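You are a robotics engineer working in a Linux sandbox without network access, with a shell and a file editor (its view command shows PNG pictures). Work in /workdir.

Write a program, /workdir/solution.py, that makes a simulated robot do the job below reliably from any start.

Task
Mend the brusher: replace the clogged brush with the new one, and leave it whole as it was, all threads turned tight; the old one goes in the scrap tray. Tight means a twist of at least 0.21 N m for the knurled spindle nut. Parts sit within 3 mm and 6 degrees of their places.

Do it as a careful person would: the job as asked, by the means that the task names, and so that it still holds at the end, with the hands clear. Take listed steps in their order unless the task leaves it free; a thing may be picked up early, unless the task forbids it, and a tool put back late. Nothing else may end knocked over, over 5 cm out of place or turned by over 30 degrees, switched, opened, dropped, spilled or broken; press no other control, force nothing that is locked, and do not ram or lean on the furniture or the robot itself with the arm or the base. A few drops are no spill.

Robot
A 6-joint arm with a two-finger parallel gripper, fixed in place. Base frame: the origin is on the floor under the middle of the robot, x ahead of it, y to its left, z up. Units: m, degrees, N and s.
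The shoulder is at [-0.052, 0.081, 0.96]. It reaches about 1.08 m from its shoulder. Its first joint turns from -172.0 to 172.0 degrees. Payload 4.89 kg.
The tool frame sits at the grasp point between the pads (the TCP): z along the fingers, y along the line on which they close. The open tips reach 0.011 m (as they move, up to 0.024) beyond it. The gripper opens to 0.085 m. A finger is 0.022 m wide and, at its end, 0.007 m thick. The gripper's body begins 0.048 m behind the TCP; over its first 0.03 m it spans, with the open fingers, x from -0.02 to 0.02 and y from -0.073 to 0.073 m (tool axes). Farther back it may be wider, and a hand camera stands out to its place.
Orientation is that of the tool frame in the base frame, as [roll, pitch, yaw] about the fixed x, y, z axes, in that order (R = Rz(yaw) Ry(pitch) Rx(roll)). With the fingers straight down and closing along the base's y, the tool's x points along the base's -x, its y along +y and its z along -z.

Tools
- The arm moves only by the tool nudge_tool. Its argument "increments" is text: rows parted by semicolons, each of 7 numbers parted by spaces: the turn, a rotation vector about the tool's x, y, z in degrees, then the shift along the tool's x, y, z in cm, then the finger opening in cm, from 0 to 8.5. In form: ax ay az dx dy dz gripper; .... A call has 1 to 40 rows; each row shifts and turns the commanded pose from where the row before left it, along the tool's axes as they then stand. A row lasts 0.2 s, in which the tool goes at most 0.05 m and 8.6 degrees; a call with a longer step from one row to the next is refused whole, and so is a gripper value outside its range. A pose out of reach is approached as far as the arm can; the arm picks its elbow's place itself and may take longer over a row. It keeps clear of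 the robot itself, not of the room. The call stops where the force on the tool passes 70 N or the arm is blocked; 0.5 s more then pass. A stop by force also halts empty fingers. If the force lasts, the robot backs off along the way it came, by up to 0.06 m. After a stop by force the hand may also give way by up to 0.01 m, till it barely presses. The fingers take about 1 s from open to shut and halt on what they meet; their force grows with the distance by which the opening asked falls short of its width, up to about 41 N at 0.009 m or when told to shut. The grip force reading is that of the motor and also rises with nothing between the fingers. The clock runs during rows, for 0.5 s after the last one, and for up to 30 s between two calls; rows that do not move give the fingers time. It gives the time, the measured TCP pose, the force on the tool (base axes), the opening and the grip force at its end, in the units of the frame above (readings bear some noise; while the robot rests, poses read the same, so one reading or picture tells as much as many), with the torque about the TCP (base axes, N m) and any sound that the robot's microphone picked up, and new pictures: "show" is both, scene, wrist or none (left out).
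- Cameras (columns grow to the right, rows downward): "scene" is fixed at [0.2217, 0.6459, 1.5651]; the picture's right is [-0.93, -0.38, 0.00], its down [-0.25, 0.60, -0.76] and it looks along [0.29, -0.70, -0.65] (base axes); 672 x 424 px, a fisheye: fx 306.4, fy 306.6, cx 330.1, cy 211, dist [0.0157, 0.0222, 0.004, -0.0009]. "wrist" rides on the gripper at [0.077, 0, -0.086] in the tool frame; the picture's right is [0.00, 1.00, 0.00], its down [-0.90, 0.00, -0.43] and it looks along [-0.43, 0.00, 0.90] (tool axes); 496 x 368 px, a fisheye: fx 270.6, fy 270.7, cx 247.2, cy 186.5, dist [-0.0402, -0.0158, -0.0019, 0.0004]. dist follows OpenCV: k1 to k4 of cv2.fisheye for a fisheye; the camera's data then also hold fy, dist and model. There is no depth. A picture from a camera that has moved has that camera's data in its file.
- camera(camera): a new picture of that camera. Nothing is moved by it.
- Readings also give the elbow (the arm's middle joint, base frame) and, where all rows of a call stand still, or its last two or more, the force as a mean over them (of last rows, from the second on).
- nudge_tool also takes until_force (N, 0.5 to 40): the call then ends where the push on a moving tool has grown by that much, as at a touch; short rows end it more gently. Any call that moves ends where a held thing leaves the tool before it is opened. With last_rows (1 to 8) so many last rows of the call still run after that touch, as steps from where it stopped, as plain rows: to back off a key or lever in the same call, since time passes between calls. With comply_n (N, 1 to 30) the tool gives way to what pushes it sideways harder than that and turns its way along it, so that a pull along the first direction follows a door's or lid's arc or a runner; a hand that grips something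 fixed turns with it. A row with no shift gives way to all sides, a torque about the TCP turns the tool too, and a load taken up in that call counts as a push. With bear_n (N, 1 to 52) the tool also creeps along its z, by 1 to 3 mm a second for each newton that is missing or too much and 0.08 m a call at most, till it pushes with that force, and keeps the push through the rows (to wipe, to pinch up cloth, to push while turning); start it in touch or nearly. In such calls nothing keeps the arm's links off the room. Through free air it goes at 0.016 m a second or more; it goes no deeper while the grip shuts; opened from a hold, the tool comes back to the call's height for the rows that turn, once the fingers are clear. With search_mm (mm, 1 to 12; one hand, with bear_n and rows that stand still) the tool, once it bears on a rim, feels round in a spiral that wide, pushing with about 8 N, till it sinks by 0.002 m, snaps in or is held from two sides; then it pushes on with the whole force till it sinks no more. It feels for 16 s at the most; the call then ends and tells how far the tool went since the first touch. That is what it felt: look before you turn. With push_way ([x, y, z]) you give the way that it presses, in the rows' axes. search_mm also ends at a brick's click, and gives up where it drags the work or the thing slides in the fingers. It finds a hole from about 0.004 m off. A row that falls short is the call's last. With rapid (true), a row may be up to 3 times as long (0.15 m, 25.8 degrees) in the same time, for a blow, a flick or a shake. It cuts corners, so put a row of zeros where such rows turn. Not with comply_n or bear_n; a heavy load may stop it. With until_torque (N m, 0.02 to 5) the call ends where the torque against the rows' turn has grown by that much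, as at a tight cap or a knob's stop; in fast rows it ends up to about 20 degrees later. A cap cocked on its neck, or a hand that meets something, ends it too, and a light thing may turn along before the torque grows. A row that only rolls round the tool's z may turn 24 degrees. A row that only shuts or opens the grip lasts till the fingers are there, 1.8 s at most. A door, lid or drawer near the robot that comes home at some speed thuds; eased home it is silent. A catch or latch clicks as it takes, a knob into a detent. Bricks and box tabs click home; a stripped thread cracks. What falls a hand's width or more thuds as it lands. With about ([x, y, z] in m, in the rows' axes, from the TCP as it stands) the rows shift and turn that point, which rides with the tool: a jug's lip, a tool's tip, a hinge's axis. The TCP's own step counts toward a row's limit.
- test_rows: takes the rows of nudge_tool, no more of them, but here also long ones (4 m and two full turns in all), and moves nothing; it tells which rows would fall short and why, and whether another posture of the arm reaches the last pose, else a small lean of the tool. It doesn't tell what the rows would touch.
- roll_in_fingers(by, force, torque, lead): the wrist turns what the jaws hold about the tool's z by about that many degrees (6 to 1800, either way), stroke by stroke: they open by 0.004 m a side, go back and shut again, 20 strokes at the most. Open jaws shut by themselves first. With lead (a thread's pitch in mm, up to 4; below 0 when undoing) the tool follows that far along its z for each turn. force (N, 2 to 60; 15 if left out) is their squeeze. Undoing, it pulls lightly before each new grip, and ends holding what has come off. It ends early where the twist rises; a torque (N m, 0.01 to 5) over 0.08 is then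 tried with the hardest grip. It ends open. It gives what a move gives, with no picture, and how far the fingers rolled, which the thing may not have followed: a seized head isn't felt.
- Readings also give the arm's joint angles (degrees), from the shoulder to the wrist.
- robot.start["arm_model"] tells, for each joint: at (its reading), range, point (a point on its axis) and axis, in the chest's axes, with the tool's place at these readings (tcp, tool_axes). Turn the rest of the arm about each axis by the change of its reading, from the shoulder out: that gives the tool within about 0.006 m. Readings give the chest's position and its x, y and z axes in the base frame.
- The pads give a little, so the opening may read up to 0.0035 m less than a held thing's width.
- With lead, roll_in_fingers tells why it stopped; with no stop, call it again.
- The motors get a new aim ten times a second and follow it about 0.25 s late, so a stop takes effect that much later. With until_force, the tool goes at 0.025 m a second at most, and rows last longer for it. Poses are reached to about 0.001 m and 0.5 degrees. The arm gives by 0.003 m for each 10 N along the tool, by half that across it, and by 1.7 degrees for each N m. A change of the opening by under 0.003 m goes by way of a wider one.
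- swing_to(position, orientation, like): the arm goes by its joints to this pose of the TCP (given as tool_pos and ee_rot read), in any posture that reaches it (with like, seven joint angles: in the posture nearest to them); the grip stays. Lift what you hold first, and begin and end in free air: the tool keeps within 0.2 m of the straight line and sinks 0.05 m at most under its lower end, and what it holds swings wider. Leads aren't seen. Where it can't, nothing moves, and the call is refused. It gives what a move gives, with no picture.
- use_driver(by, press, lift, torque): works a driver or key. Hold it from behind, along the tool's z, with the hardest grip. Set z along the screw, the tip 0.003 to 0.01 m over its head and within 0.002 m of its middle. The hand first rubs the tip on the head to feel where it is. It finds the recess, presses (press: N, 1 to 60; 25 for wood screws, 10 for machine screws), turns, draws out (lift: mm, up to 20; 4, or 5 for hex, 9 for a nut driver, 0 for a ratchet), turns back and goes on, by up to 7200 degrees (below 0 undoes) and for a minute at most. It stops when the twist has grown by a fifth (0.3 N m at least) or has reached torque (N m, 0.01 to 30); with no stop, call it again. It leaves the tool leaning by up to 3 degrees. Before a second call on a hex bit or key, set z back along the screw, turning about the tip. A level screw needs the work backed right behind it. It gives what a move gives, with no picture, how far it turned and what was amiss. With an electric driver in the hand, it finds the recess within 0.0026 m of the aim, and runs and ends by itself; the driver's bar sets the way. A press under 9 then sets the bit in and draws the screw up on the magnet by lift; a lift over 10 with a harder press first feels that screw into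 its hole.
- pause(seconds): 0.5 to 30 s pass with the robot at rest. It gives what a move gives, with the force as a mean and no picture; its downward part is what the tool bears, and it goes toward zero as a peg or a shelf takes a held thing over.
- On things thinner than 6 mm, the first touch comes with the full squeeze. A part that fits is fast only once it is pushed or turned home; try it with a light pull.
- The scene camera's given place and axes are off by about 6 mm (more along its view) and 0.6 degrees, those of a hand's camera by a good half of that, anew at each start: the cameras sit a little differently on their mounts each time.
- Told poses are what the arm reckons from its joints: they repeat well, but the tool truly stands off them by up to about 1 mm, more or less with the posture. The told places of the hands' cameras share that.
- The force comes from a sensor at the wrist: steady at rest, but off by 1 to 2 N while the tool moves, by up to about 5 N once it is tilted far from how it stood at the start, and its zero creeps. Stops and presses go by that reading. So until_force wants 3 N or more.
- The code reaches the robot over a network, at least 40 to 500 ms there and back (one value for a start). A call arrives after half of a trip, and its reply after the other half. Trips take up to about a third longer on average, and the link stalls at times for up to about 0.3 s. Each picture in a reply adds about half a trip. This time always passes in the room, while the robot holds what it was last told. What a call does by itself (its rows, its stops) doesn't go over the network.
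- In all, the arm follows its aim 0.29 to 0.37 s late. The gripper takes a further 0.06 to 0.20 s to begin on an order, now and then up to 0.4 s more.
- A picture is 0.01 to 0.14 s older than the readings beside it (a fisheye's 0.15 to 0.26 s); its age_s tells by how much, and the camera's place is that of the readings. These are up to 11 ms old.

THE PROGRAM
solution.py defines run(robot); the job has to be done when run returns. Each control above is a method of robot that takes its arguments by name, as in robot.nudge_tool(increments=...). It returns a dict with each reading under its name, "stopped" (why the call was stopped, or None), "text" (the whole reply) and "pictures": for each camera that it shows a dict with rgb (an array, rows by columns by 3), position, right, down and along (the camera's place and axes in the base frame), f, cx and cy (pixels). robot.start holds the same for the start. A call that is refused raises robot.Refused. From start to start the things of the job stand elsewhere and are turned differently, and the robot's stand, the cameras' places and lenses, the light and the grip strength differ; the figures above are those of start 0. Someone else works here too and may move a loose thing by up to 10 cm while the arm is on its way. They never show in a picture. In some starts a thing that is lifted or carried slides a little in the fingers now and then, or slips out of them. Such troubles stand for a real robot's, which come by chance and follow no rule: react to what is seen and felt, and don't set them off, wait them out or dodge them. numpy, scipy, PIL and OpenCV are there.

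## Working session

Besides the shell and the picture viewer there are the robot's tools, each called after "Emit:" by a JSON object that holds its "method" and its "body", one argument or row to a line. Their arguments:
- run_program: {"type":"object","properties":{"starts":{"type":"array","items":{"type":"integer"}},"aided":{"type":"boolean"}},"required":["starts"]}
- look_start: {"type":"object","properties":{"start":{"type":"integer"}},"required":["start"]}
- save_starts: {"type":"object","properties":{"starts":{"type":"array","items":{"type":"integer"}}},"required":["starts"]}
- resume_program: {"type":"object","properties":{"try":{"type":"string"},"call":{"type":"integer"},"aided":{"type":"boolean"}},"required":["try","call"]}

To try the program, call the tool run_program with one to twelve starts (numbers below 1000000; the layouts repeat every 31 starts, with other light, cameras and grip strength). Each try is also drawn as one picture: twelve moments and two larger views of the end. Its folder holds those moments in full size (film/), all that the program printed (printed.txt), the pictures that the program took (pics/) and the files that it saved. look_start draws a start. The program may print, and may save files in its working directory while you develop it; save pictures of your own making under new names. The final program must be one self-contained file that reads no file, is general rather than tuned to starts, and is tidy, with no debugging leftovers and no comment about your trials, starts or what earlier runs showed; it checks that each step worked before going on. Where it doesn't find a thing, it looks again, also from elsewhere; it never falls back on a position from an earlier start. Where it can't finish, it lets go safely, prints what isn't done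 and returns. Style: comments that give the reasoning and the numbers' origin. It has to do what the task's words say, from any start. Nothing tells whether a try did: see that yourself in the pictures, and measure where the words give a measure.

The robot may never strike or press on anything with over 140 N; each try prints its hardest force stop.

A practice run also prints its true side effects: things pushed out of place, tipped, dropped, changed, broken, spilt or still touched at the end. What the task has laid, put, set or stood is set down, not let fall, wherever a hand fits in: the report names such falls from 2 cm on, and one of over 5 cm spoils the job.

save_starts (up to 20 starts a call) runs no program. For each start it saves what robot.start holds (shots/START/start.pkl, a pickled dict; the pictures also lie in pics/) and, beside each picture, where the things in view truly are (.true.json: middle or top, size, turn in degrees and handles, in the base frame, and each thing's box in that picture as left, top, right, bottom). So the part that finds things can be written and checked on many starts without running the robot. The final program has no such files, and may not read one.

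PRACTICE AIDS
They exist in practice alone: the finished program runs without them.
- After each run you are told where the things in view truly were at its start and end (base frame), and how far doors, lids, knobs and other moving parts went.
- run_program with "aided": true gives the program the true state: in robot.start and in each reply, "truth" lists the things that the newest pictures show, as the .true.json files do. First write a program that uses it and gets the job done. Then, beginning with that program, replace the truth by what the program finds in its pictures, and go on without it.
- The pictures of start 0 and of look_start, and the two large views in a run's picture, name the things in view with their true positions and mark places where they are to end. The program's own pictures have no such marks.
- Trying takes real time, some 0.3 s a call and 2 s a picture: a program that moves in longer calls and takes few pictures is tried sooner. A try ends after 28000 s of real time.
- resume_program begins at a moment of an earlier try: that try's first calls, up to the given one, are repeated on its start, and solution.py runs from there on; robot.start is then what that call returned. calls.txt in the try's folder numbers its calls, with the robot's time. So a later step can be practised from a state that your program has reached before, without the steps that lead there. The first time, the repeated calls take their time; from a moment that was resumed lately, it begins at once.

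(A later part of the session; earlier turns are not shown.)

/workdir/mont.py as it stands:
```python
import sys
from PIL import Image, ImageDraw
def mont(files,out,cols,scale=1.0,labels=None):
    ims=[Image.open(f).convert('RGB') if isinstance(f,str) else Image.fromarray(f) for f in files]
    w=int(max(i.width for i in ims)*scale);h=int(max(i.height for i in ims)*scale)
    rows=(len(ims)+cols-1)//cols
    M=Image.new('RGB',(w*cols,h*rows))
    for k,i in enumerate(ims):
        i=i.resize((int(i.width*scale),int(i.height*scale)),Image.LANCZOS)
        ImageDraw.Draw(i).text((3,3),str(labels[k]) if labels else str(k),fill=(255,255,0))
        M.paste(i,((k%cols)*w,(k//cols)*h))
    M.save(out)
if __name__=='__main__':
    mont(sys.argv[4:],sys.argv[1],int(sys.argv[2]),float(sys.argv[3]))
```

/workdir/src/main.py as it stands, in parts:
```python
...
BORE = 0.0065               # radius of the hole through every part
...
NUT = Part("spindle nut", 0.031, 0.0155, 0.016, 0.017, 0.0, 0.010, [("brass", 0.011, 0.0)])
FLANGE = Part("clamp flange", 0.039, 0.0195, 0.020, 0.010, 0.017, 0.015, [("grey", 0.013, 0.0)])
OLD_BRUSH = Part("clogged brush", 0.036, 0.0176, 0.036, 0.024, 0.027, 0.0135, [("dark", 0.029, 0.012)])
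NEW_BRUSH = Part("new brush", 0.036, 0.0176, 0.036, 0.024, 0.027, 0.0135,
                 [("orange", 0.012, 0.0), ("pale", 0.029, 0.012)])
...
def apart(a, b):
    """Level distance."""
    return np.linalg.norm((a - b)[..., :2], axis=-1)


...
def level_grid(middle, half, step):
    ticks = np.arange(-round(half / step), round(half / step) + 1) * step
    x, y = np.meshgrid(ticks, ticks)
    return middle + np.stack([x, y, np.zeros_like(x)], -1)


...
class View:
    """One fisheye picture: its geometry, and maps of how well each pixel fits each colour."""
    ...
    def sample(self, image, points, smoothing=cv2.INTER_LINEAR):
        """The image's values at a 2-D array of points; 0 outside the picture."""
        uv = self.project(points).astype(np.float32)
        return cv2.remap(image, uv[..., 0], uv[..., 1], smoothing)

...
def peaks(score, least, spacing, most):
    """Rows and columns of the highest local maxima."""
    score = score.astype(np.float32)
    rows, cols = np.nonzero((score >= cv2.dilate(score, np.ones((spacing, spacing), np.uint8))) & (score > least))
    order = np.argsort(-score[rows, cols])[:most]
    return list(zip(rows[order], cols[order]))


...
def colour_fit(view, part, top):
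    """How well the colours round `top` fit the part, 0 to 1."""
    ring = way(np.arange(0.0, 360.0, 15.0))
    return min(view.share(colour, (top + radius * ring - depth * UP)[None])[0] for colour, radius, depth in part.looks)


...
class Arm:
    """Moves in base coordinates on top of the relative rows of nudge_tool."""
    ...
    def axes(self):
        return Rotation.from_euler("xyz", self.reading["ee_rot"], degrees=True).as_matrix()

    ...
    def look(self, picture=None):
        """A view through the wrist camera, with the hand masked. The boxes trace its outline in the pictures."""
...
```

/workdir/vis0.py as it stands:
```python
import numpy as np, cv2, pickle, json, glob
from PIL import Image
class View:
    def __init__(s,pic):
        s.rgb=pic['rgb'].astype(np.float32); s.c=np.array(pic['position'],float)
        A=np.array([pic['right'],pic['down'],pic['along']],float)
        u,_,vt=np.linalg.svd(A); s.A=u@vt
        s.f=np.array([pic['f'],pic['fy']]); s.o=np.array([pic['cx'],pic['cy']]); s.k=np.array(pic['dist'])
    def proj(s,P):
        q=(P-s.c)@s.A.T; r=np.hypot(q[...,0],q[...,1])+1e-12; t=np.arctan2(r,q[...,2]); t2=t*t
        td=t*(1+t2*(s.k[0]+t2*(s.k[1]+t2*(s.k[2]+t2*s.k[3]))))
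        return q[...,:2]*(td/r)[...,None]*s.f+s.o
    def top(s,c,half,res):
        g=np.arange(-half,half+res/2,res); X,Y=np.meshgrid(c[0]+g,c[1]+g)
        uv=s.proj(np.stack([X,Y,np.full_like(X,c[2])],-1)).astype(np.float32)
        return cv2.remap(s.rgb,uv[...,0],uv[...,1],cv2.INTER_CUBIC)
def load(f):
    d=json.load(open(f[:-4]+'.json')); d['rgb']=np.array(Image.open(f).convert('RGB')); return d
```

```bash
cd /workdir && cat > tmp/t5.py <<'E'
import sys,re,glob,json,numpy as np
sys.path[:0]=['/workdir','/workdir/src']
from main import *
from vis0 import load
from mont import mont
run=sys.argv[1]
L=open(f'runs/{run}/printed.txt').read().split('\n')
fs=sorted(glob.glob(f'runs/{run}/pics/*wrist.png'))[1:]
k=0;ims=[]
for l in L:
    m=re.search(r'p=(\[.*?\]) e=(\[.*?\]).* g=([\d.]+)',l)
    if m: p=np.array(eval(m[1]));R=Rotation.from_euler('xyz',eval(m[2]),degrees=True).as_matrix();g=float(m[3])
    if re.match(r'\s+#\d+ pic',l):
        d=load(fs[k]);k+=1; v=View(d)
        print(fs[k-1][-13:-10],g,np.round(R.T@(v.place-p)*1000,2),np.round(v.axes[2]@R,4),np.round(v.axes[0]@R,4))
        if g<0.033: ims.append(d['rgb'][170:320,170:330].copy()); ims[-1][:,77]=(0,255,0)
mont(ims,'tmp/m.png',4,2.5)
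E
python3 tmp/t5.py 014_start1
```

```text
002 0.0851 [ 78.1   -0.1  -86.21] [-4.293e-01  5.000e-04  9.032e-01] [-5.e-04  1.e+00 -7.e-04]
005 0.0851 [ 78.14   0.15 -86.3 ] [-4.293e-01  9.000e-04  9.032e-01] [-6.0e-04  1.0e+00 -1.3e-03]
008 0.0851 [ 7.839e+01 -3.000e-02 -8.586e+01] [-0.43    0.0022  0.9028] [-3.0e-04  1.0e+00 -2.5e-03]
012 0.0851 [ 78.23   0.12 -86.17] [-0.4302  0.0019  0.9027] [ 0.      1.     -0.0021]
017 0.0851 [ 76.2   -1.09 -86.13] [-4.294e-01 -7.000e-04  9.031e-01] [2.e-04 1.e+00 8.e-04]
022 0.0851 [ 75.91   1.31 -86.2 ] [-4.314e-01  1.000e-04  9.022e-01] [7.e-04 1.e+00 2.e-04]
035 0.0851 [ 75.69  -0.65 -86.24] [-0.4302 -0.0016  0.9027] [7.0e-04 1.0e+00 2.1e-03]
042 0.0315 [ 75.58  -0.5  -86.  ] [-0.4301 -0.0015  0.9028] [0.0012 1.     0.0022]
050 0.0455 [ 76.85  -1.77 -86.  ] [-4.298e-01 -2.000e-04  9.029e-01] [1.e-04 1.e+00 3.e-04]
057 0.0315 [ 77.08  -1.65 -86.21] [-0.4298 -0.0011  0.9029] [-3.0e-04  1.0e+00  1.1e-03]
065 0.0448 [ 78.    -0.28 -85.86] [-4.287e-01  4.000e-04  9.034e-01] [ 3.e-04  1.e+00 -3.e-04]
072 0.0304 [ 77.83  -0.76 -86.16] [-4.283e-01  8.000e-04  9.036e-01] [ 6.e-04  1.e+00 -6.e-04]
079 0.0448 [ 78.13   0.86 -86.06] [-4.301e-01  7.000e-04  9.028e-01] [-2.e-04  1.e+00 -8.e-04]
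087 0.0315 [ 78.11   0.5  -86.05] [-0.4307  0.0014  0.9025] [ 5.0e-04  1.0e+00 -1.3e-03]
094 0.0455 [ 76.71   1.35 -86.14] [-0.431   0.0013  0.9024] [ 3.0e-04  1.0e+00 -1.3e-03]
101 0.0315 [ 76.73   1.42 -86.04] [-4.312e-01  1.000e-04  9.022e-01] [ 2.e-04  1.e+00 -0.e+00]
108 0.0448 [ 75.84   0.28 -86.07] [-4.322e-01  1.000e-04  9.018e-01] [1.2e-03 1.0e+00 5.0e-04]
116 0.0304 [ 75.5    0.85 -86.33] [-4.309e-01 -5.000e-04  9.024e-01] [9.e-04 1.e+00 1.e-03]
123 0.0448 [ 78.     0.16 -86.33] [-0.4289  0.0019  0.9033] [ 6.0e-04  1.0e+00 -1.8e-03]
130 0.0311 [ 78.51   0.11 -85.98] [-0.4304  0.0011  0.9026] [ 1.0e-04  1.0e+00 -1.1e-03]
```

View /workdir/tmp/m.png

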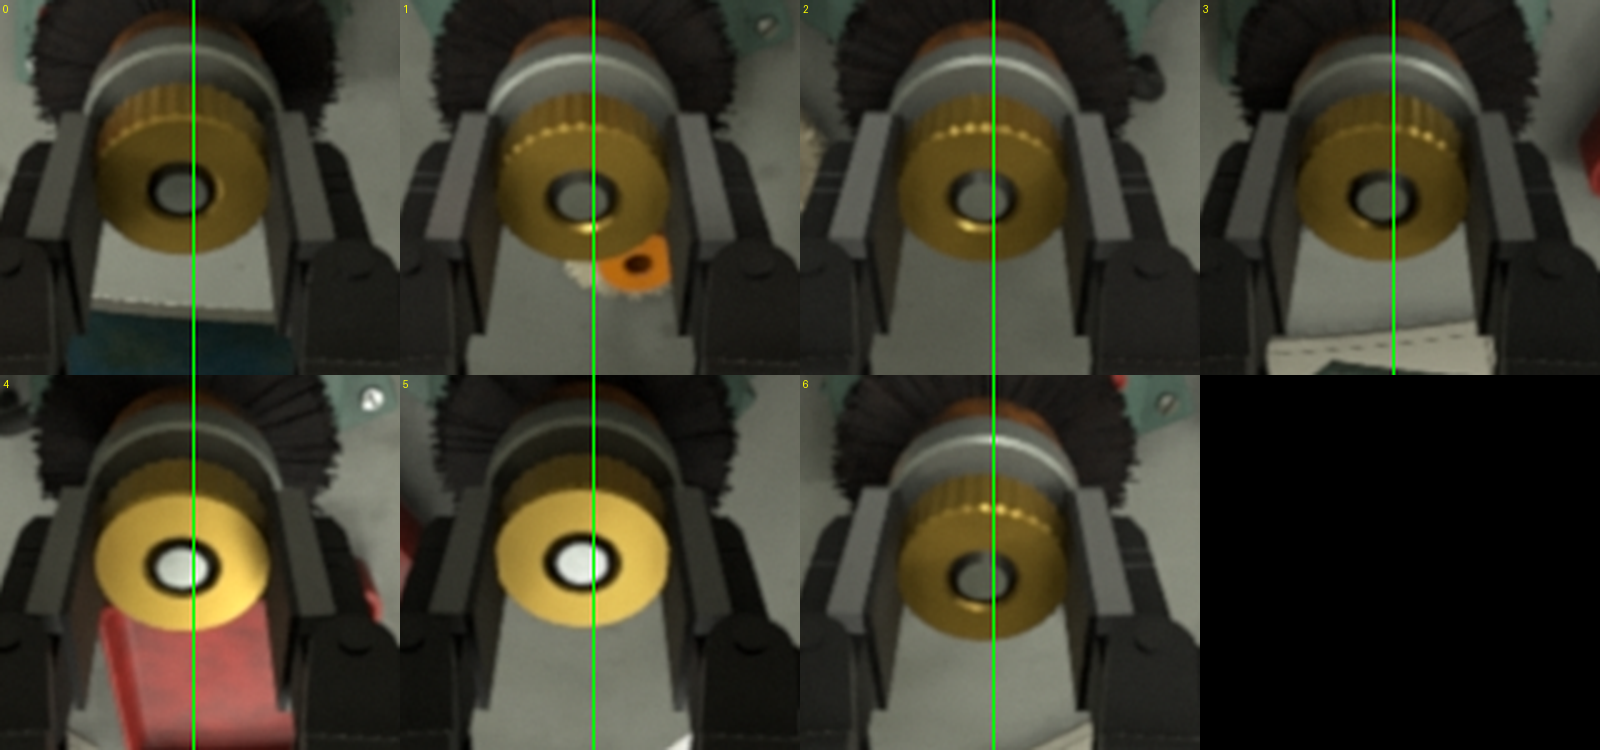

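```bash
cd /workdir && cat > tmp/replay.py <<'E'
import sys,re,glob,json,numpy as np,pickle
sys.path[:0]=['/workdir','/workdir/src']
import main
from main import *
from vis0 import load
from mont import mont
def frames(run):
    """yield dict(call,file,arm,view,lines after)"""
    L=open(f'/workdir/runs/{run}/printed.txt').read().split('\n')
    fs=sorted(glob.glob(f'/workdir/runs/{run}/pics/*.png')); fs=[f for f in fs if not f.split('/')[-1].startswith('000_')]
    st=int(run.split('start')[1])%31
    class R: start=pickle.load(open(f'/workdir/shots/{st}/start.pkl','rb'))
    R.start=dict(R.start); R.start['pictures']={'wrist':load(f'/workdir/runs/{run}/pics/000_wrist.png')}
    arm=Arm(R); k=0; spindle=None
    for i,l in enumerate(L):
        m=re.search(r'p=(\[.*?\]) e=(\[.*?\]).* g=([\d.]+)',l)
        if m: arm.reading={'tool_pos':eval(m[1]),'ee_rot':eval(m[2]),'finger_gap':float(m[3])}
        m=re.match(r'   spindle \[(.*?)\] mount \[(.*?)\] \[(.*?)\]',l)
        if m: spindle=np.array(m[1].split(),float); arm.mount=np.r_[np.array(m[2].split(),float)/1000,np.radians(np.array(m[3].split(),float))]
        m=re.match(r'\s+#(\d+) pic',l)
        if m:
            f=fs[k];k+=1
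            if 'wrist' in f: yield dict(call=int(m[1]),file=f,arm=arm,get=lambda f=f: arm.look(load(f)),line=l,next=L[i+1],spindle=spindle)
PARTS={p.name:p for p in (NUT,FLANGE,OLD_BRUSH,NEW_BRUSH)}
E
cat > tmp/t6.py <<'E'
from replay import *
ims=[];lab=[]
def scores(view,part,middle,within):
    step=0.001
    grid = level_grid(middle, within + 0.025, step)
    flat = cv2.GaussianBlur(view.sample(view.rgb, grid), (0, 0), 0.7)
    gx, gy = (cv2.Sobel(flat, cv2.CV_32F, *order, scale=0.125) for order in ((1, 0), (0, 1)))
    out=[]
    for grain in (0.03,0.012):
        weight = (view.sample(view.clear, grid) > 0.99) / ((gx * gx + gy * gy).sum(2) + grain ** 2)
        c, s = (gx * gx - gy * gy).sum(2) * weight, (2 * gx * gy).sum(2) * weight
        x, y, _ = np.moveaxis(level_grid(np.zeros(3), 0.023, step), 2, 0)
        d = 2 * np.arctan2(y, x); ms=[]
        for radius in (BORE, part.rim):
            band = np.exp(-0.5 * ((np.hypot(x, y) - radius) / 0.0006) ** 2); band /= band.sum()
            ms.append(np.maximum(cv2.filter2D(c, -1, band * np.cos(d))+ cv2.filter2D(s, -1, band * np.sin(d)), 0))
        m=np.sqrt(ms[0]*ms[1])*(apart(grid, middle) <= within); ps=peaks(m,0,9,2); p=ps[0]
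        out.append(f'{ms[0][p]:.2f} {ms[1][p]:.2f} ={m[p]:.2f} 2nd {m[ps[1]] if len(ps)>1 else 0:.2f} c{colour_fit(view,part,grid[p]):.2f} {np.round((grid[p]-middle)[:2]*1000)}')
    return out
for run in ('013_start0','013_start1','014_start0','014_start13'):
    n=0
    for fr in frames(run):
        arm=fr['arm']; g=arm.reading['finger_gap']
        if g<0.041 and n<7:
            n+=1
            part=NUT if g<0.033 else FLANGE if g>0.0372 else OLD_BRUSH if 'old' in fr['line'] else NEW_BRUSH
            v=fr['get'](); mid=arm.place+arm.axes[:,2]*part.hold
            print(run,fr['call'],part.name,scores(v,part,mid,0.015))
            gr=level_grid(mid,0.04,0.0003); im=np.clip(v.sample(v.rgb,gr)*250,0,255)*(0.6+0.4*v.sample(v.clear,gr))[...,None]+ (1-v.sample(v.clear,gr))[...,None]*[40,0,40]
            ims.append(im.astype(np.uint8));lab.append(f"{run} {fr['call']}")
mont(ims,'/workdir/tmp/m.png',7,1,lab)
E
cd tmp && python3 t6.py
```

```text
013_start0 90 spindle nut ['0.62 0.33 =0.45 2nd 0.24 c0.83 [2. 2.]', '0.70 0.37 =0.51 2nd 0.26 c0.83 [2. 2.]']
013_start0 108 clamp flange ['0.45 0.43 =0.44 2nd 0.30 c0.88 [0. 2.]', '0.54 0.45 =0.50 2nd 0.35 c0.88 [0. 2.]']
013_start0 126 clogged brush ['0.68 0.34 =0.48 2nd 0.19 c0.96 [0. 1.]', '0.76 0.37 =0.53 2nd 0.23 c0.96 [0. 1.]']
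013_start0 128 clogged brush ['0.67 0.33 =0.47 2nd 0.16 c0.95 [0. 1.]', '0.75 0.36 =0.52 2nd 0.19 c0.95 [0. 1.]']
013_start0 153 new brush ['0.87 0.48 =0.65 2nd 0.30 c0.73 [1. 2.]', '0.91 0.51 =0.68 2nd 0.34 c0.73 [1. 2.]']
013_start0 175 clamp flange ['0.23 0.53 =0.35 2nd 0.17 c0.89 [0. 2.]', '0.30 0.54 =0.40 2nd 0.19 c0.89 [0. 2.]']
013_start0 177 clamp flange ['0.45 0.50 =0.47 2nd 0.33 c0.83 [0. 2.]', '0.53 0.50 =0.52 2nd 0.37 c0.83 [0. 2.]']
013_start1 90 spindle nut ['0.63 0.31 =0.44 2nd 0.28 c0.92 [-2.  0.]', '0.67 0.35 =0.48 2nd 0.30 c0.92 [-2.  0.]']
013_start1 109 clamp flange ['0.66 0.43 =0.53 2nd 0.34 c1.00 [0. 1.]', '0.70 0.46 =0.57 2nd 0.40 c1.00 [0. 1.]']
013_start1 128 clogged brush ['0.71 0.34 =0.49 2nd 0.28 c0.99 [0. 1.]', '0.76 0.38 =0.53 2nd 0.33 c0.99 [0. 1.]']
013_start1 130 clogged brush ['0.69 0.31 =0.46 2nd 0.31 c0.98 [0. 1.]', '0.76 0.35 =0.51 2nd 0.35 c0.98 [0. 1.]']
013_start1 155 new brush ['0.87 0.47 =0.64 2nd 0.27 c0.74 [-1.  0.]', '0.89 0.49 =0.66 2nd 0.27 c0.74 [-1.  0.]']
013_start1 177 clamp flange ['0.28 0.40 =0.33 2nd 0.15 c1.00 [0. 1.]', '0.31 0.42 =0.36 2nd 0.21 c1.00 [0. 1.]']
013_start1 179 clamp flange ['0.60 0.43 =0.50 2nd 0.32 c1.00 [-1.  1.]', '0.64 0.45 =0.54 2nd 0.39 c1.00 [-1.  1.]']
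014_start0 36 spindle nut ['0.87 0.38 =0.57 2nd 0.23 c0.71 [0. 0.]', '0.92 0.39 =0.60 2nd 0.27 c0.71 [0. 0.]']
014_start0 48 spindle nut ['0.74 0.43 =0.57 2nd 0.28 c0.97 [1. 0.]', '0.76 0.47 =0.60 2nd 0.32 c0.97 [1. 0.]']
014_start0 60 spindle nut ['0.69 0.39 =0.52 2nd 0.26 c0.86 [-1.  1.]', '0.72 0.42 =0.55 2nd 0.30 c0.86 [-1.  1.]']
014_start0 72 spindle nut ['0.88 0.42 =0.61 2nd 0.27 c0.87 [0. 0.]', '0.92 0.45 =0.64 2nd 0.33 c0.87 [0. 0.]']
014_start0 84 spindle nut ['0.97 0.57 =0.74 2nd 0.28 c0.54 [0. 1.]', '0.98 0.57 =0.75 2nd 0.31 c0.54 [0. 1.]']
014_start13 34 spindle nut ['0.81 0.41 =0.57 2nd 0.28 c0.88 [-1. -1.]', '0.83 0.44 =0.61 2nd 0.32 c0.84 [0. 1.]']
014_start13 46 spindle nut ['0.70 0.50 =0.59 2nd 0.29 c0.93 [1. 1.]', '0.72 0.52 =0.61 2nd 0.33 c0.93 [1. 1.]']
014_start13 58 spindle nut ['0.75 0.44 =0.58 2nd 0.24 c0.84 [-1.  1.]', '0.79 0.47 =0.61 2nd 0.27 c0.84 [-1.  1.]']
014_start13 70 spindle nut ['0.84 0.48 =0.63 2nd 0.25 c0.80 [0. 0.]', '0.86 0.50 =0.65 2nd 0.27 c0.80 [0. 0.]']
014_start13 82 spindle nut ['0.98 0.57 =0.74 2nd 0.27 c1.00 [1. 0.]', '0.98 0.57 =0.75 2nd 0.29 c1.00 [1. 0.]']
014_start13 94 spindle nut ['0.98 0.55 =0.74 2nd 0.19 c0.81 [0. 1.]', '0.99 0.55 =0.74 2nd 0.00 c0.81 [0. 1.]']
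014_start13 106 spindle nut ['0.71 0.47 =0.58 2nd 0.26 c0.89 [-1.  1.]', '0.74 0.49 =0.60 2nd 0.30 c0.89 [-1.  1.]']
```

View /workdir/tmp/m.png

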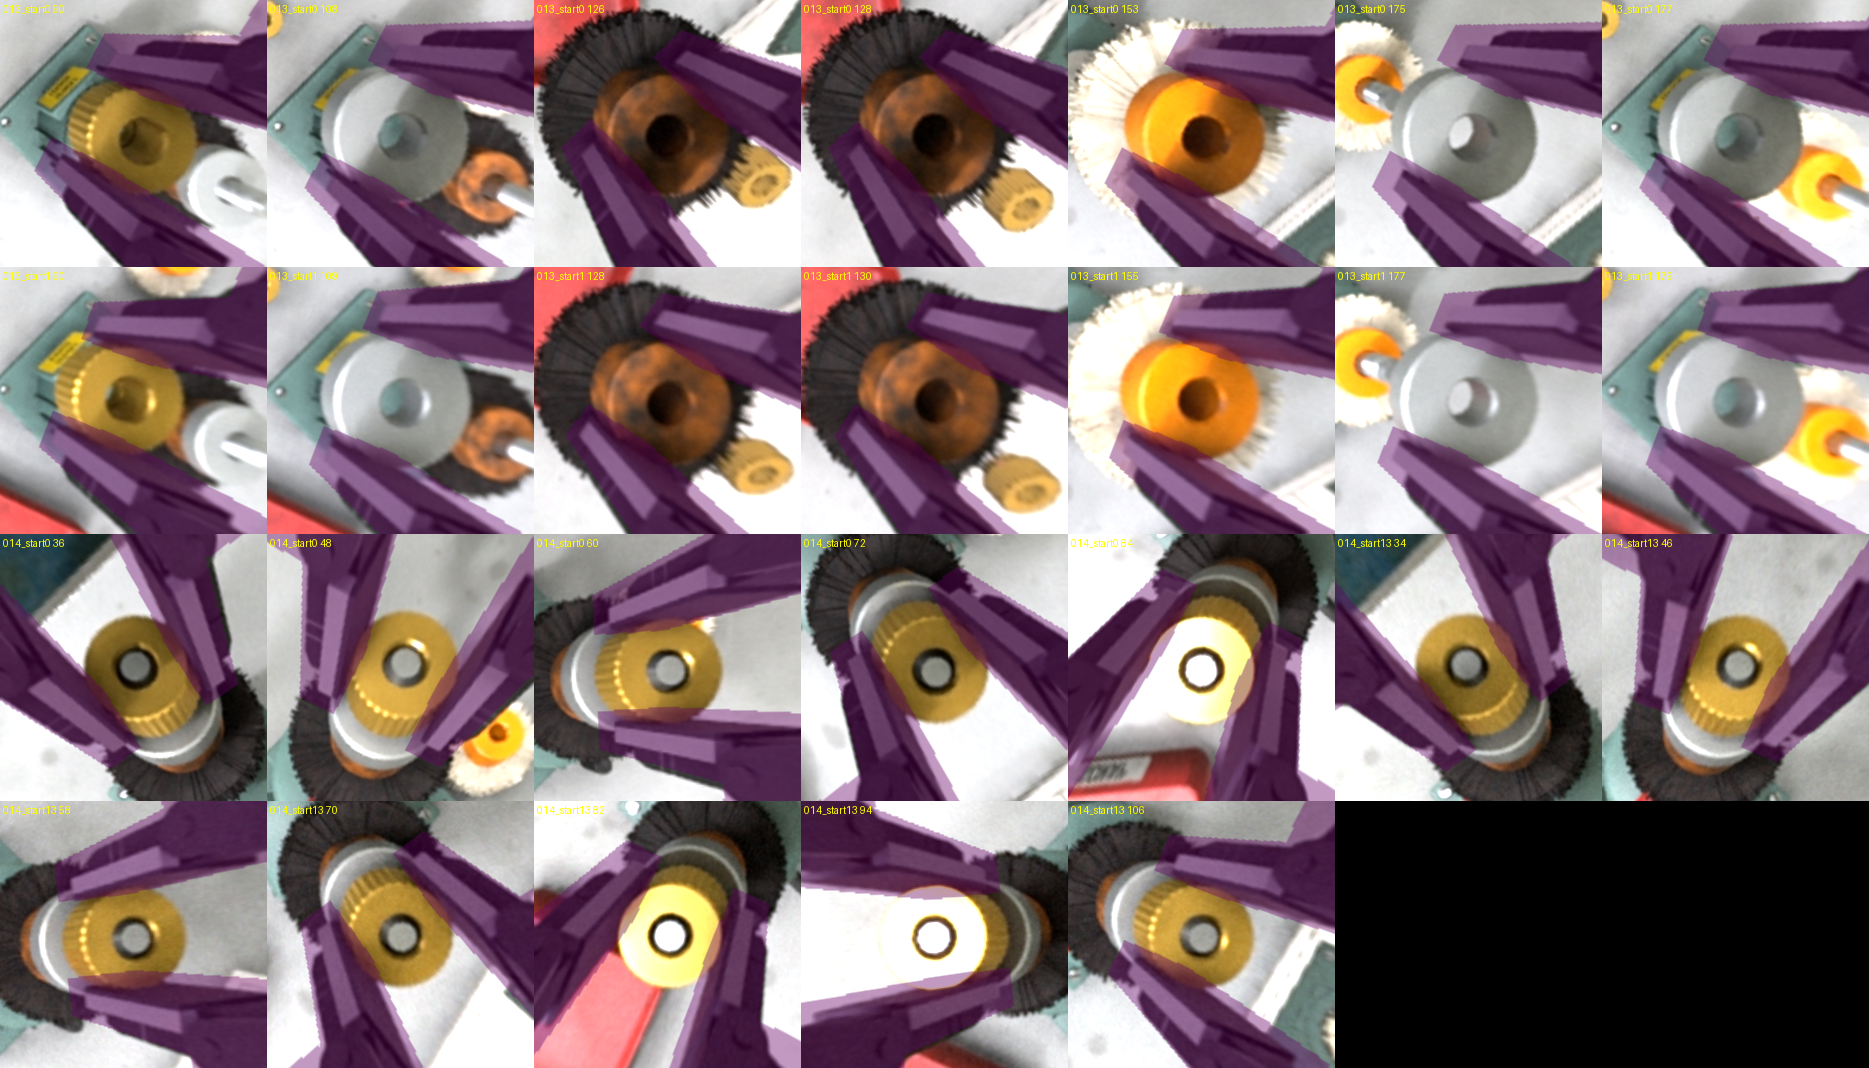

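```bash
cd /workdir && cat src/main.py | head -450
```

```text
"""Replace the brusher's clogged brush.

The stack on the locked spindle is, from below: brush, clamp flange, knurled nut. The program
  1. finds the brusher, and measures the spindle's place and the wrist camera's mount together,
  2. unscrews the nut, parks it and the flange on the bench and lays the old brush in the tray,
  3. fits the new brush and the flange, screws the nut down and tightens it by the wrist's torque.
Loose things are looked at anew right before each grip, and held things before each fit.

Lengths are in m, angles in degrees, places in the base frame. A part's place is the middle of its top face.
"""
import cv2
import numpy as np
from scipy.optimize import least_squares
from scipy.spatial.transform import Rotation

UP = np.array([0.0, 0.0, 1.0])

# The brusher, as measured on it.
NUT_OVER_BENCH = 0.143      # top of the seated nut, which is flush with the spindle's tip
PITCH = 0.00175             # M12, right-hand
BORE = 0.0065               # radius of the hole through every part
TRAY_SIZE = np.array([0.14, 0.12])
TRAY_HEIGHT = 0.03
TRAY_FLOOR = 0.004

# The hand.
OPEN = 0.085
TIP = 0.024                 # shut or half-shut fingertips reach this far beyond the TCP
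SQUEEZE = 0.013             # the grip is hardest from 0.009 short of the width, and the pads give 0.0035
TRAVEL = 0.06               # TCP over the spindle's tip: a held brush then clears it by 0.02
HOVER = 0.045               # TCP over a part for the last look: it shows large, between the fingers
SWING = 150                 # a stroke runs between these readings of the last joint, whose range is 175


class Mishap(Exception):
    """Something went wrong that a new look and a new try may put right."""


class GaveUp(Exception):
    """The job can't be finished."""


class Part:
    """A ring-shaped part.

    width and rim: diameter where it is gripped, and radius of its top face.
    seat: how far its top lies under the spindle's tip when it is fitted.
    hold: TCP height over its top in a grip; the fingertips then end just above the next surface.
    looks: (colour, radius, depth under the top) of rings that tell it from the other parts.
    """

    def __init__(self, name, width, rim, radius, height, seat, hold, looks):
        self.name, self.width, self.rim, self.radius, self.height = name, width, rim, radius, height
        self.seat, self.hold, self.looks = seat, hold, looks


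NUT = Part("spindle nut", 0.031, 0.0155, 0.016, 0.017, 0.0, 0.010, [("brass", 0.011, 0.0)])
FLANGE = Part("clamp flange", 0.039, 0.0195, 0.020, 0.010, 0.017, 0.015, [("grey", 0.013, 0.0)])
OLD_BRUSH = Part("clogged brush", 0.036, 0.0176, 0.036, 0.024, 0.027, 0.0135, [("dark", 0.029, 0.012)])
NEW_BRUSH = Part("new brush", 0.036, 0.0176, 0.036, 0.024, 0.027, 0.0135,
                 [("orange", 0.012, 0.0), ("pale", 0.029, 0.012)])


# ---------------------------------------------------------------- geometry

def ramp(x, zero, one):
    """A soft threshold: 0 at `zero`, 1 at `one`."""
    return np.clip((x - zero) / (one - zero), 0.0, 1.0)


def way(heading):
    """Level unit vectors with the given headings."""
    angle = np.radians(heading)
    return np.stack([np.cos(angle), np.sin(angle), np.zeros_like(angle)], -1)


def at_height(place, z):
    return np.array([place[0], place[1], z])


def apart(a, b):
    """Level distance."""
    return np.linalg.norm((a - b)[..., :2], axis=-1)


def corners(xs, ys, zs):
    return np.array([[x, y, z] for x in xs for y in ys for z in zs])


def level_grid(middle, half, step):
    ticks = np.arange(-round(half / step), round(half / step) + 1) * step
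    x, y = np.meshgrid(ticks, ticks)
    return middle + np.stack([x, y, np.zeros_like(x)], -1)


def tool_axes(heading, tilt=0.0):
    """Fingers down, the wrist camera looking along `heading`, the fingertips tilted that way by `tilt`."""
    down = Rotation.from_euler("xyz", [180, 0, 180 + heading], degrees=True)
    return (down * Rotation.from_euler("y", -tilt, degrees=True)).as_matrix()


# ---------------------------------------------------------------- pictures

class View:
    """One fisheye picture: its geometry, and maps of how well each pixel fits each colour."""

    def __init__(self, picture):
        u, _, vt = np.linalg.svd(np.array([picture[k] for k in ("right", "down", "along")], float))
        self.place = self.told_place = np.array(picture["position"], float)
        self.axes = self.told_axes = u @ vt
        self.focal = np.array([picture["f"], picture["fy"]], float)
        self.centre = np.array([picture["cx"], picture["cy"]], float)
        self.lens = np.array([1.0, *picture["dist"]])[::-1]
        # Bench, walls and paper are the bright, plain pixels: making them white removes cast and exposure.
        rgb = picture["rgb"].astype(np.float32)
        pixels = rgb[::3, ::3].reshape(-1, 3)
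        light = pixels.mean(1)
        plain = (light >= np.percentile(light, 60)) & (np.ptp(pixels, axis=1) < 0.3 * light)
        self.rgb = rgb / np.median(pixels[plain] if plain.any() else pixels, axis=0).clip(1)
        self.colours = self._classify(cv2.GaussianBlur(self.rgb, (0, 0), 0.8))
        self.clear = np.ones(rgb.shape[:2], np.float32)

    @staticmethod
    def _classify(rgb):
        """The thresholds lie between these measured shares of r, g, b: brass .43 .37 .20, hub .53 .35 .12,
        tray .50 .25 .25, housing .30 .36 .34, bench .33 .33 .33; clogged bristles have a fifth of its light."""
        light = rgb.mean(2)
        r, g, b = np.moveaxis(rgb / (3 * light[..., None] + 0.03), 2, 0)
        yellowish = ramp(r - b, 0.07, 0.13) * ramp(g - b, 0.04, 0.09) * ramp(light, 0.2, 0.35)
        tint = np.maximum(abs(r - g), abs(g - b))
        return {
            "brass": yellowish * ramp(r - g, 0.14, 0.10),
            "orange": yellowish * ramp(r - g, 0.06, 0.10),
            "red": ramp(r - g, 0.08, 0.14) * ramp(g - b, 0.08, 0.04) * ramp(light, 0.1, 0.2),
            "green": ramp(g - r, 0.015, 0.04) * ramp(b - g, 0.04, 0.015) * ramp(light, 0.1, 0.2) * ramp(light, 0.95, 0.75),
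            "dark": ramp(light, 0.42, 0.28) * ramp(g - r, 0.06, 0.03),
            "grey": ramp(tint, 0.055, 0.03) * ramp(light, 0.3, 0.45),
            "pale": ramp(tint, 0.10, 0.07) * ramp(light, 0.35, 0.5),
        }

    def remount(self, mount):
        """Correct the told camera by a shift and a rotation vector (rad), both in its own axes."""
        self.place = self.told_place + mount[:3] @ self.told_axes
        self.axes = Rotation.from_rotvec(mount[3:]).as_matrix() @ self.told_axes

    def hide(self, points):
        """Leave out of account whatever lies behind the hull of these points."""
        cv2.fillConvexPoly(self.clear, cv2.convexHull(self.project(points).astype(np.int32)), 0.0)

    def project(self, points):
        q = (points - self.place) @ self.axes.T
        off_axis = np.hypot(q[..., 0], q[..., 1]) + 1e-12
        angle = np.minimum(np.arctan2(off_axis, q[..., 2]), 1.5)    # the lens model folds back beyond 90 degrees
        bent = angle * np.polyval(self.lens, angle ** 2)
        return q[..., :2] * (bent / off_axis)[..., None] * self.focal + self.centre

    def ray(self, pixel):
        v = (np.asarray(pixel, float) - self.centre) / self.focal
        bent = angle = np.hypot(*v) + 1e-12
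        for _ in range(8):
            angle = bent / np.polyval(self.lens, angle ** 2)
        return np.array([*(v / bent * np.sin(angle)), np.cos(angle)]) @ self.axes

    def sample(self, image, points, smoothing=cv2.INTER_LINEAR):
        """The image's values at a 2-D array of points; 0 outside the picture."""
        uv = self.project(points).astype(np.float32)
        return cv2.remap(image, uv[..., 0], uv[..., 1], smoothing)

    def share(self, colour, rings):
        """For each ring of points, the share of its visible ones that have the colour. At least 40 % must show."""
        seen = self.sample(self.clear, rings)
        hits = (self.sample(self.colours[colour], rings) * seen).sum(-1)
        return hits / np.maximum(seen.sum(-1), 0.4 * seen.shape[-1])


def peaks(score, least, spacing, most):
    """Rows and columns of the highest local maxima."""
    score = score.astype(np.float32)
    rows, cols = np.nonzero((score >= cv2.dilate(score, np.ones((spacing, spacing), np.uint8))) & (score > least))
    order = np.argsort(-score[rows, cols])[:most]
    return list(zip(rows[order], cols[order]))


def find_brusher(view):
    """The nut's top, roughly, or None.

    Each brass spot is tried at all distances against the rings that the brusher shows on its near side:
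    nut, black bristles, housing, foot plate, bench. The leaflet's drawings lack the black bristles.
    """
    rings = (("brass", 0.011, 0.005, 180), ("dark", 0.030, 0.039, 100), ("green", 0.045, 0.085, 100),
             ("green", 0.055, 0.135, 100), ("grey", 0.082, NUT_OVER_BENCH, 100))
    best, found = 0.25, None    # the brusher scores 0.3 to 0.9, anything else under 0.1
    for row, col in peaks(cv2.GaussianBlur(view.colours["brass"] * view.clear, (0, 0), 4), 0.15, 7, 80):
        tops = view.place + np.geomspace(0.15, 1.5, 70)[:, None] * view.ray((col, row)) + 0.005 * UP
        facing = np.degrees(np.arctan2(view.place[1] - tops[:, 1], view.place[0] - tops[:, 0]))
        score = np.ones(len(tops))
        for colour, radius, depth, spread in rings:
            arc = way(facing[:, None] + np.linspace(-spread, spread, 15))
            score *= view.share(colour, tops[:, None] + radius * arc - depth * UP)
        score = np.convolve(score, np.ones(3) / 3, "same")
        if score.max() > best:
            best, found = score.max(), score ** 3 @ tops / (score ** 3).sum()
    return found


def colour_fit(view, part, top):
    """How well the colours round `top` fit the part, 0 to 1."""
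    ring = way(np.arange(0.0, 360.0, 15.0))
    return min(view.share(colour, (top + radius * ring - depth * UP)[None])[0] for colour, radius, depth in part.looks)


def find_part(view, part, middle, within):
    """The part's top, if it shows in the level plane through `middle` and near it; else None.

    Redrawn on that plane, bore and rim are two concentric circles of known size. They are matched by the
    direction of the edges alone, which holds in glare and shade and for the grey flange on the grey bench.
    """
    step = 0.001
    grid = level_grid(middle, within + 0.025, step)
    flat = cv2.GaussianBlur(view.sample(view.rgb, grid), (0, 0), 0.7)
    gx, gy = (cv2.Sobel(flat, cv2.CV_32F, *order, scale=0.125) for order in ((1, 0), (0, 1)))
    weight = (view.sample(view.clear, grid) > 0.99) / ((gx * gx + gy * gy).sum(2) + 0.03 ** 2)    # 0.03: the grain
    cos_edge, sin_edge = (gx * gx - gy * gy).sum(2) * weight, (2 * gx * gy).sum(2) * weight
    x, y, _ = np.moveaxis(level_grid(np.zeros(3), 0.023, step), 2, 0)
    doubled = 2 * np.arctan2(y, x)
    match = (apart(grid, middle) <= within).astype(float)
    for radius in (BORE, part.rim):
        band = np.exp(-0.5 * ((np.hypot(x, y) - radius) / 0.0006) ** 2)
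        band /= band.sum()
        match *= np.sqrt(np.maximum(cv2.filter2D(cos_edge, -1, band * np.cos(doubled))
                                    + cv2.filter2D(sin_edge, -1, band * np.sin(doubled)), 0))
    scored = [(match[peak] * colour_fit(view, part, grid[peak]), peak) for peak in peaks(match, 0.3, 9, 12)]
    if not scored or max(scored)[0] < 0.42:    # the parts score 0.6 to 0.95, anything else under 0.4
        return None
    return centre_on_edges(view, part, grid[max(scored)[1]])


def centre_on_edges(view, part, top):
    """Refine a part's top to some 0.3 mm: fit the two circles to the steepest edges along 72 spokes."""
    spokes = way(np.arange(0.0, 360.0, 5.0))
    offsets = np.linspace(-0.002, 0.002, 41)
    radii = np.array([BORE, part.rim])
    for _ in range(3):
        terms, shifts = [], []
        for is_rim, radius in enumerate(radii):
            points = top + (radius + offsets)[None, :, None] * spokes[:, None]
            profile = cv2.GaussianBlur(view.sample(view.rgb, points, cv2.INTER_CUBIC), (0, 0), 2.5, sigmaY=0.8)
            slope = np.gradient(profile, axis=1)
            # Out of the dark bore the picture always gets lighter; beyond the rim may lie anything.
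            edge = (np.linalg.norm(slope, axis=2) if is_rim else slope[..., 0]).argmax(1)
            good = (edge > 2) & (edge < len(offsets) - 3) & (view.sample(view.clear, points).min(1) > 0.99)
            terms += [[*spoke[:2], 1 - is_rim, is_rim] for spoke in spokes[good]]
            shifts += list(offsets[edge[good]] * 1000)
        if len(terms) < 30:
            return None
        fit = least_squares(lambda mm: np.r_[np.array(terms) @ mm - shifts, 0.1 * mm], np.zeros(4),
                            loss="cauchy", f_scale=0.25).x / 1000
        top, radii = top + [fit[0], fit[1], 0.0], radii + fit[2:]
    return top


class Tray:
    def __init__(self, middle, heading):
        self.middle, self.sides = middle, way(np.array([heading, heading + 90.0]))

    def beyond_rim(self, places):
        """How far the places lie outside the rim; negative inside."""
        return (abs((places - self.middle) @ self.sides.T) - TRAY_SIZE / 2).max(-1)


def find_tray(view, middle, within):
    """The tray, as a red rectangle with no red round it, or None. Seen at half its height, the near wall's
    foot and the far wall's rim stand out alike, so the middle is true. Hidden parts count neither way."""
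    step = 0.004
    grid = level_grid(middle + TRAY_HEIGHT / 2 * UP, within + 0.11, step)
    red = (2 * view.sample(view.colours["red"], grid) - 1) * view.sample(view.clear, grid)
    best, found = 0.45, None    # 1 if it shows whole, 0.5 if half of it does
    for heading in np.arange(0.0, 180.0, 6.0):
        beyond = Tray(np.zeros(3), heading).beyond_rim(level_grid(np.zeros(3), 0.12, step))
        inside, around = beyond < 0, (beyond > 0.002) & (beyond < 0.02)
        match = cv2.filter2D(red, -1, 0.6 * inside / inside.sum() - 0.4 * around / around.sum(),
                             borderType=cv2.BORDER_CONSTANT) * (apart(grid, middle) <= within)
        if match.max() > best:
            best = match.max()
            found = Tray(at_height(grid[np.unravel_index(match.argmax(), match.shape)], middle[2]), heading)
    return found


def bare_bench(view, middle, half):
    """A grid on the bench, and how far each of its points is from anything that isn't bare bench."""
    step = 0.004
    grid = level_grid(middle, half, step)
    bare = view.sample(view.colours["grey"] * view.clear, grid) > 0.5
    bare = cv2.medianBlur(np.pad(bare, 2).astype(np.uint8), 3)    # stains are no obstacles
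    return grid, cv2.distanceTransform(bare, cv2.DIST_L2, 5)[2:-2, 2:-2] * step


# ---------------------------------------------------------------- the arm

class Arm:
    """Moves in base coordinates on top of the relative rows of nudge_tool."""

    def __init__(self, robot):
        self.robot, self.reading = robot, robot.start
        self.opening = OPEN
        self.aim, self.aim_axes = self.place, self.axes    # the commanded pose, from which the rows count
        self.mount = np.zeros(6)                           # the wrist camera's measured mounting error
        model = robot.start["arm_model"]
        base, shoulder, _, elbow, wrist1, wrist2, wrist3 = np.array(model["point"])
        lateral, wrist2_axis = np.array(model["axis"])[[1, 5]]
        self.base = base + robot.start["chest position"]
        self.sideways = (wrist2 - base) @ lateral
        self.length = sum(np.linalg.norm(np.cross(link, lateral)) for link in (elbow - shoulder, wrist1 - elbow))
        self.wrist_length = abs((wrist3 - wrist2) @ wrist2_axis)
        self.hand_length = np.linalg.norm(np.cross(model["tcp"] - wrist2, wrist2_axis))

    @property
    def place(self):
        return np.array(self.reading["tool_pos"])

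    @property
    def axes(self):
        return Rotation.from_euler("xyz", self.reading["ee_rot"], degrees=True).as_matrix()

    @property
    def heading(self):
        """The commanded heading, counted on through full turns as the last joint does."""
        by_joints = self.reading["joint angles"][0] - self.reading["joint angles"][-1]
        heading = np.degrees(np.arctan2(-self.aim_axes[0, 1], self.aim_axes[1, 1]))
        return by_joints + (heading - by_joints + 180) % 360 - 180

    @property
    def tilt(self):
        return np.degrees(np.arcsin(self.aim_axes[:, 2] @ way(self.heading)))

    def outward(self, place):
        """The first joint's angle for a place: at this heading the last joint is in the middle of its range."""
        x, y, _ = place - self.base
        return np.degrees(np.arctan2(y, x) - np.arcsin(min(self.sideways / np.hypot(x, y), 1.0)))

    def reaches(self, place, heading=0.0, tilt=0.0):
        """Whether the elbow stays bent there, with 0.012 of the arm's length in hand."""
        along = tool_axes(heading, tilt)[:, 2]
        wrist = place - self.hand_length * along
        lateral = way(self.outward(wrist) + 90)
        back = np.cross(along, lateral)
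        wrist = wrist - self.sideways * lateral - self.wrist_length * back / np.linalg.norm(back)
        return np.linalg.norm(wrist - self.base) < self.length - 0.012

    def within_reach(self, place):
        """The place, drawn in toward the robot until the upright hand gets there."""
        for _ in range(100):
            if self.reaches(place):
                break
            place = place - 0.01 * way(self.outward(place))
        return place

    def _send(self, rows, **options):
        text = "; ".join(" ".join(f"{v:.4f}" for v in (*turn, *(100 * shift), 100 * self.opening))
                         for turn, shift in rows)
        self.reading = self.robot.nudge_tool(increments=text, **options)
        return self.reading["stopped"]

    def _follow(self, poses, **options):
        """Run through the poses, a row each. Returns why it was stopped, or None."""
        for first in range(0, len(poses), 40):
            rows = []
            for place, axes in poses[first:first + 40]:
                rows.append((Rotation.from_matrix(self.aim_axes.T @ axes).as_rotvec(degrees=True).round(4),
                             self.aim_axes.T @ (place - self.aim)))
                self.aim, self.aim_axes = place, axes
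            stopped = self._send(rows, **options)
            if stopped:
                self.aim, self.aim_axes = self.place, self.axes
                return stopped
        return None

    def move(self, place, heading=None, tilt=None, speed=0.15):
        """A straight move through free air, eased in and out, that ends at rest."""
        start = np.array([*self.aim, self.heading, self.tilt])
        end = np.array([*place, start[3] if heading is None else heading, start[4] if tilt is None else tilt])
        change = end - start
        # Easing makes the fastest row 1.5 times the mean: that stays under the limits of 0.05 and 8.6 degrees.
        count = int(max(np.linalg.norm(change[:3]) / (0.2 * speed), np.hypot(*change[3:]) / 5.2)) + 1
        shares = np.minimum(np.arange(1, count + 3) / count, 1.0)
        steps = [start + share * share * (3 - 2 * share) * change for share in shares]
        stopped = self._follow([(step[:3], tool_axes(*step[3:])) for step in steps])
        if stopped:
            raise Mishap(stopped)
        # What is left between aim and reading is put down to the aim, so that the next move makes up for it.
        miss = self.place - self.aim
        trust = 1.0 if np.linalg.norm(miss) > 0.002 else 0.6
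        twist = Rotation.from_matrix(self.axes @ self.aim_axes.T).as_rotvec()
        self.aim, self.aim_axes = self.aim + trust * miss, Rotation.from_rotvec(trust * twist).as_matrix() @ self.aim_axes

    def feel(self, z, force=4.0, step=0.002):
        """Go straight down or up to the height z, but stop at a touch. Returns whether there was one.
        The stop comes 0.3 s late, so 0.002 a row adds no more than some 7 N."""
        start, axes = self.aim, self.aim_axes
        heights = np.linspace(start[2], z, int(abs(z - start[2]) / step) + 2)[1:]
        stopped = self._follow([(at_height(start, height), axes) for height in heights], until_force=force)
        if stopped and "on the row's line" in stopped:
            self.aim, self.aim_axes = at_height(start, self.place[2]), axes
        elif stopped:
            raise Mishap(stopped)
        return bool(stopped)

    def roll(self, angle, advance=0.0, step=24.0, **options):
        """Turn about the fingers' axis, clockwise from above, and go along it. Returns why it stopped, or None."""
        count = int(np.ceil(abs(angle) / step))
        return self._follow([(self.aim + share * advance * self.aim_axes[:, 2],
                              self.aim_axes @ Rotation.from_euler("z", share * angle, degrees=True).as_matrix())
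                             for share in np.minimum(np.arange(1, count + 2) / count, 1.0)], **options)

    def turn_to(self, heading):
        """Roll the upright hand to a heading, quicker than a move would."""
        if abs(self.heading - heading) > 0.1:
            stopped = self.roll(self.heading - heading)
            if stopped:
                raise Mishap(stopped)

    def fingers(self, opening):
        self.opening = opening
        self._follow([(self.aim, self.aim_axes)])

    def holds(self, part):
        return self.opening < part.width and abs(self.reading["finger_gap"] - part.width) < 0.004

    def wait(self, seconds):
        self.reading = self.robot.pause(seconds=seconds)

    def look(self, picture=None):
        """A view through the wrist camera, with the hand masked. The boxes trace its outline in the pictures."""
        view = View(picture or self.robot.camera(camera="wrist")["pictures"]["wrist"])
        view.remount(self.mount)
        inner = self.reading["finger_gap"] / 2 - 0.002
        tip = TIP + 0.001 - 0.012 * ramp(inner, 0.022, 0.04)
        boxes = [corners((-0.035, 0.035), (-0.04, 0.04), (-0.085, -0.072))]
        for side in (-1, 1):
            boxes.append(corners((-0.012, 0.012), (side * inner, side * (inner + 0.013)), (tip - 0.045, tip)))
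            boxes.append(np.vstack([corners((-0.02, 0.02), (side * inner, side * (inner + 0.028)), (tip - 0.052,)),
                                    corners((-0.02, 0.02), (side * 0.015, side * 0.075), (-0.08,))]))
        for box in boxes:
            view.hide(self.place + box @ self.axes.T)
        return view


# ---------------------------------------------------------------- the job

class Job:
```

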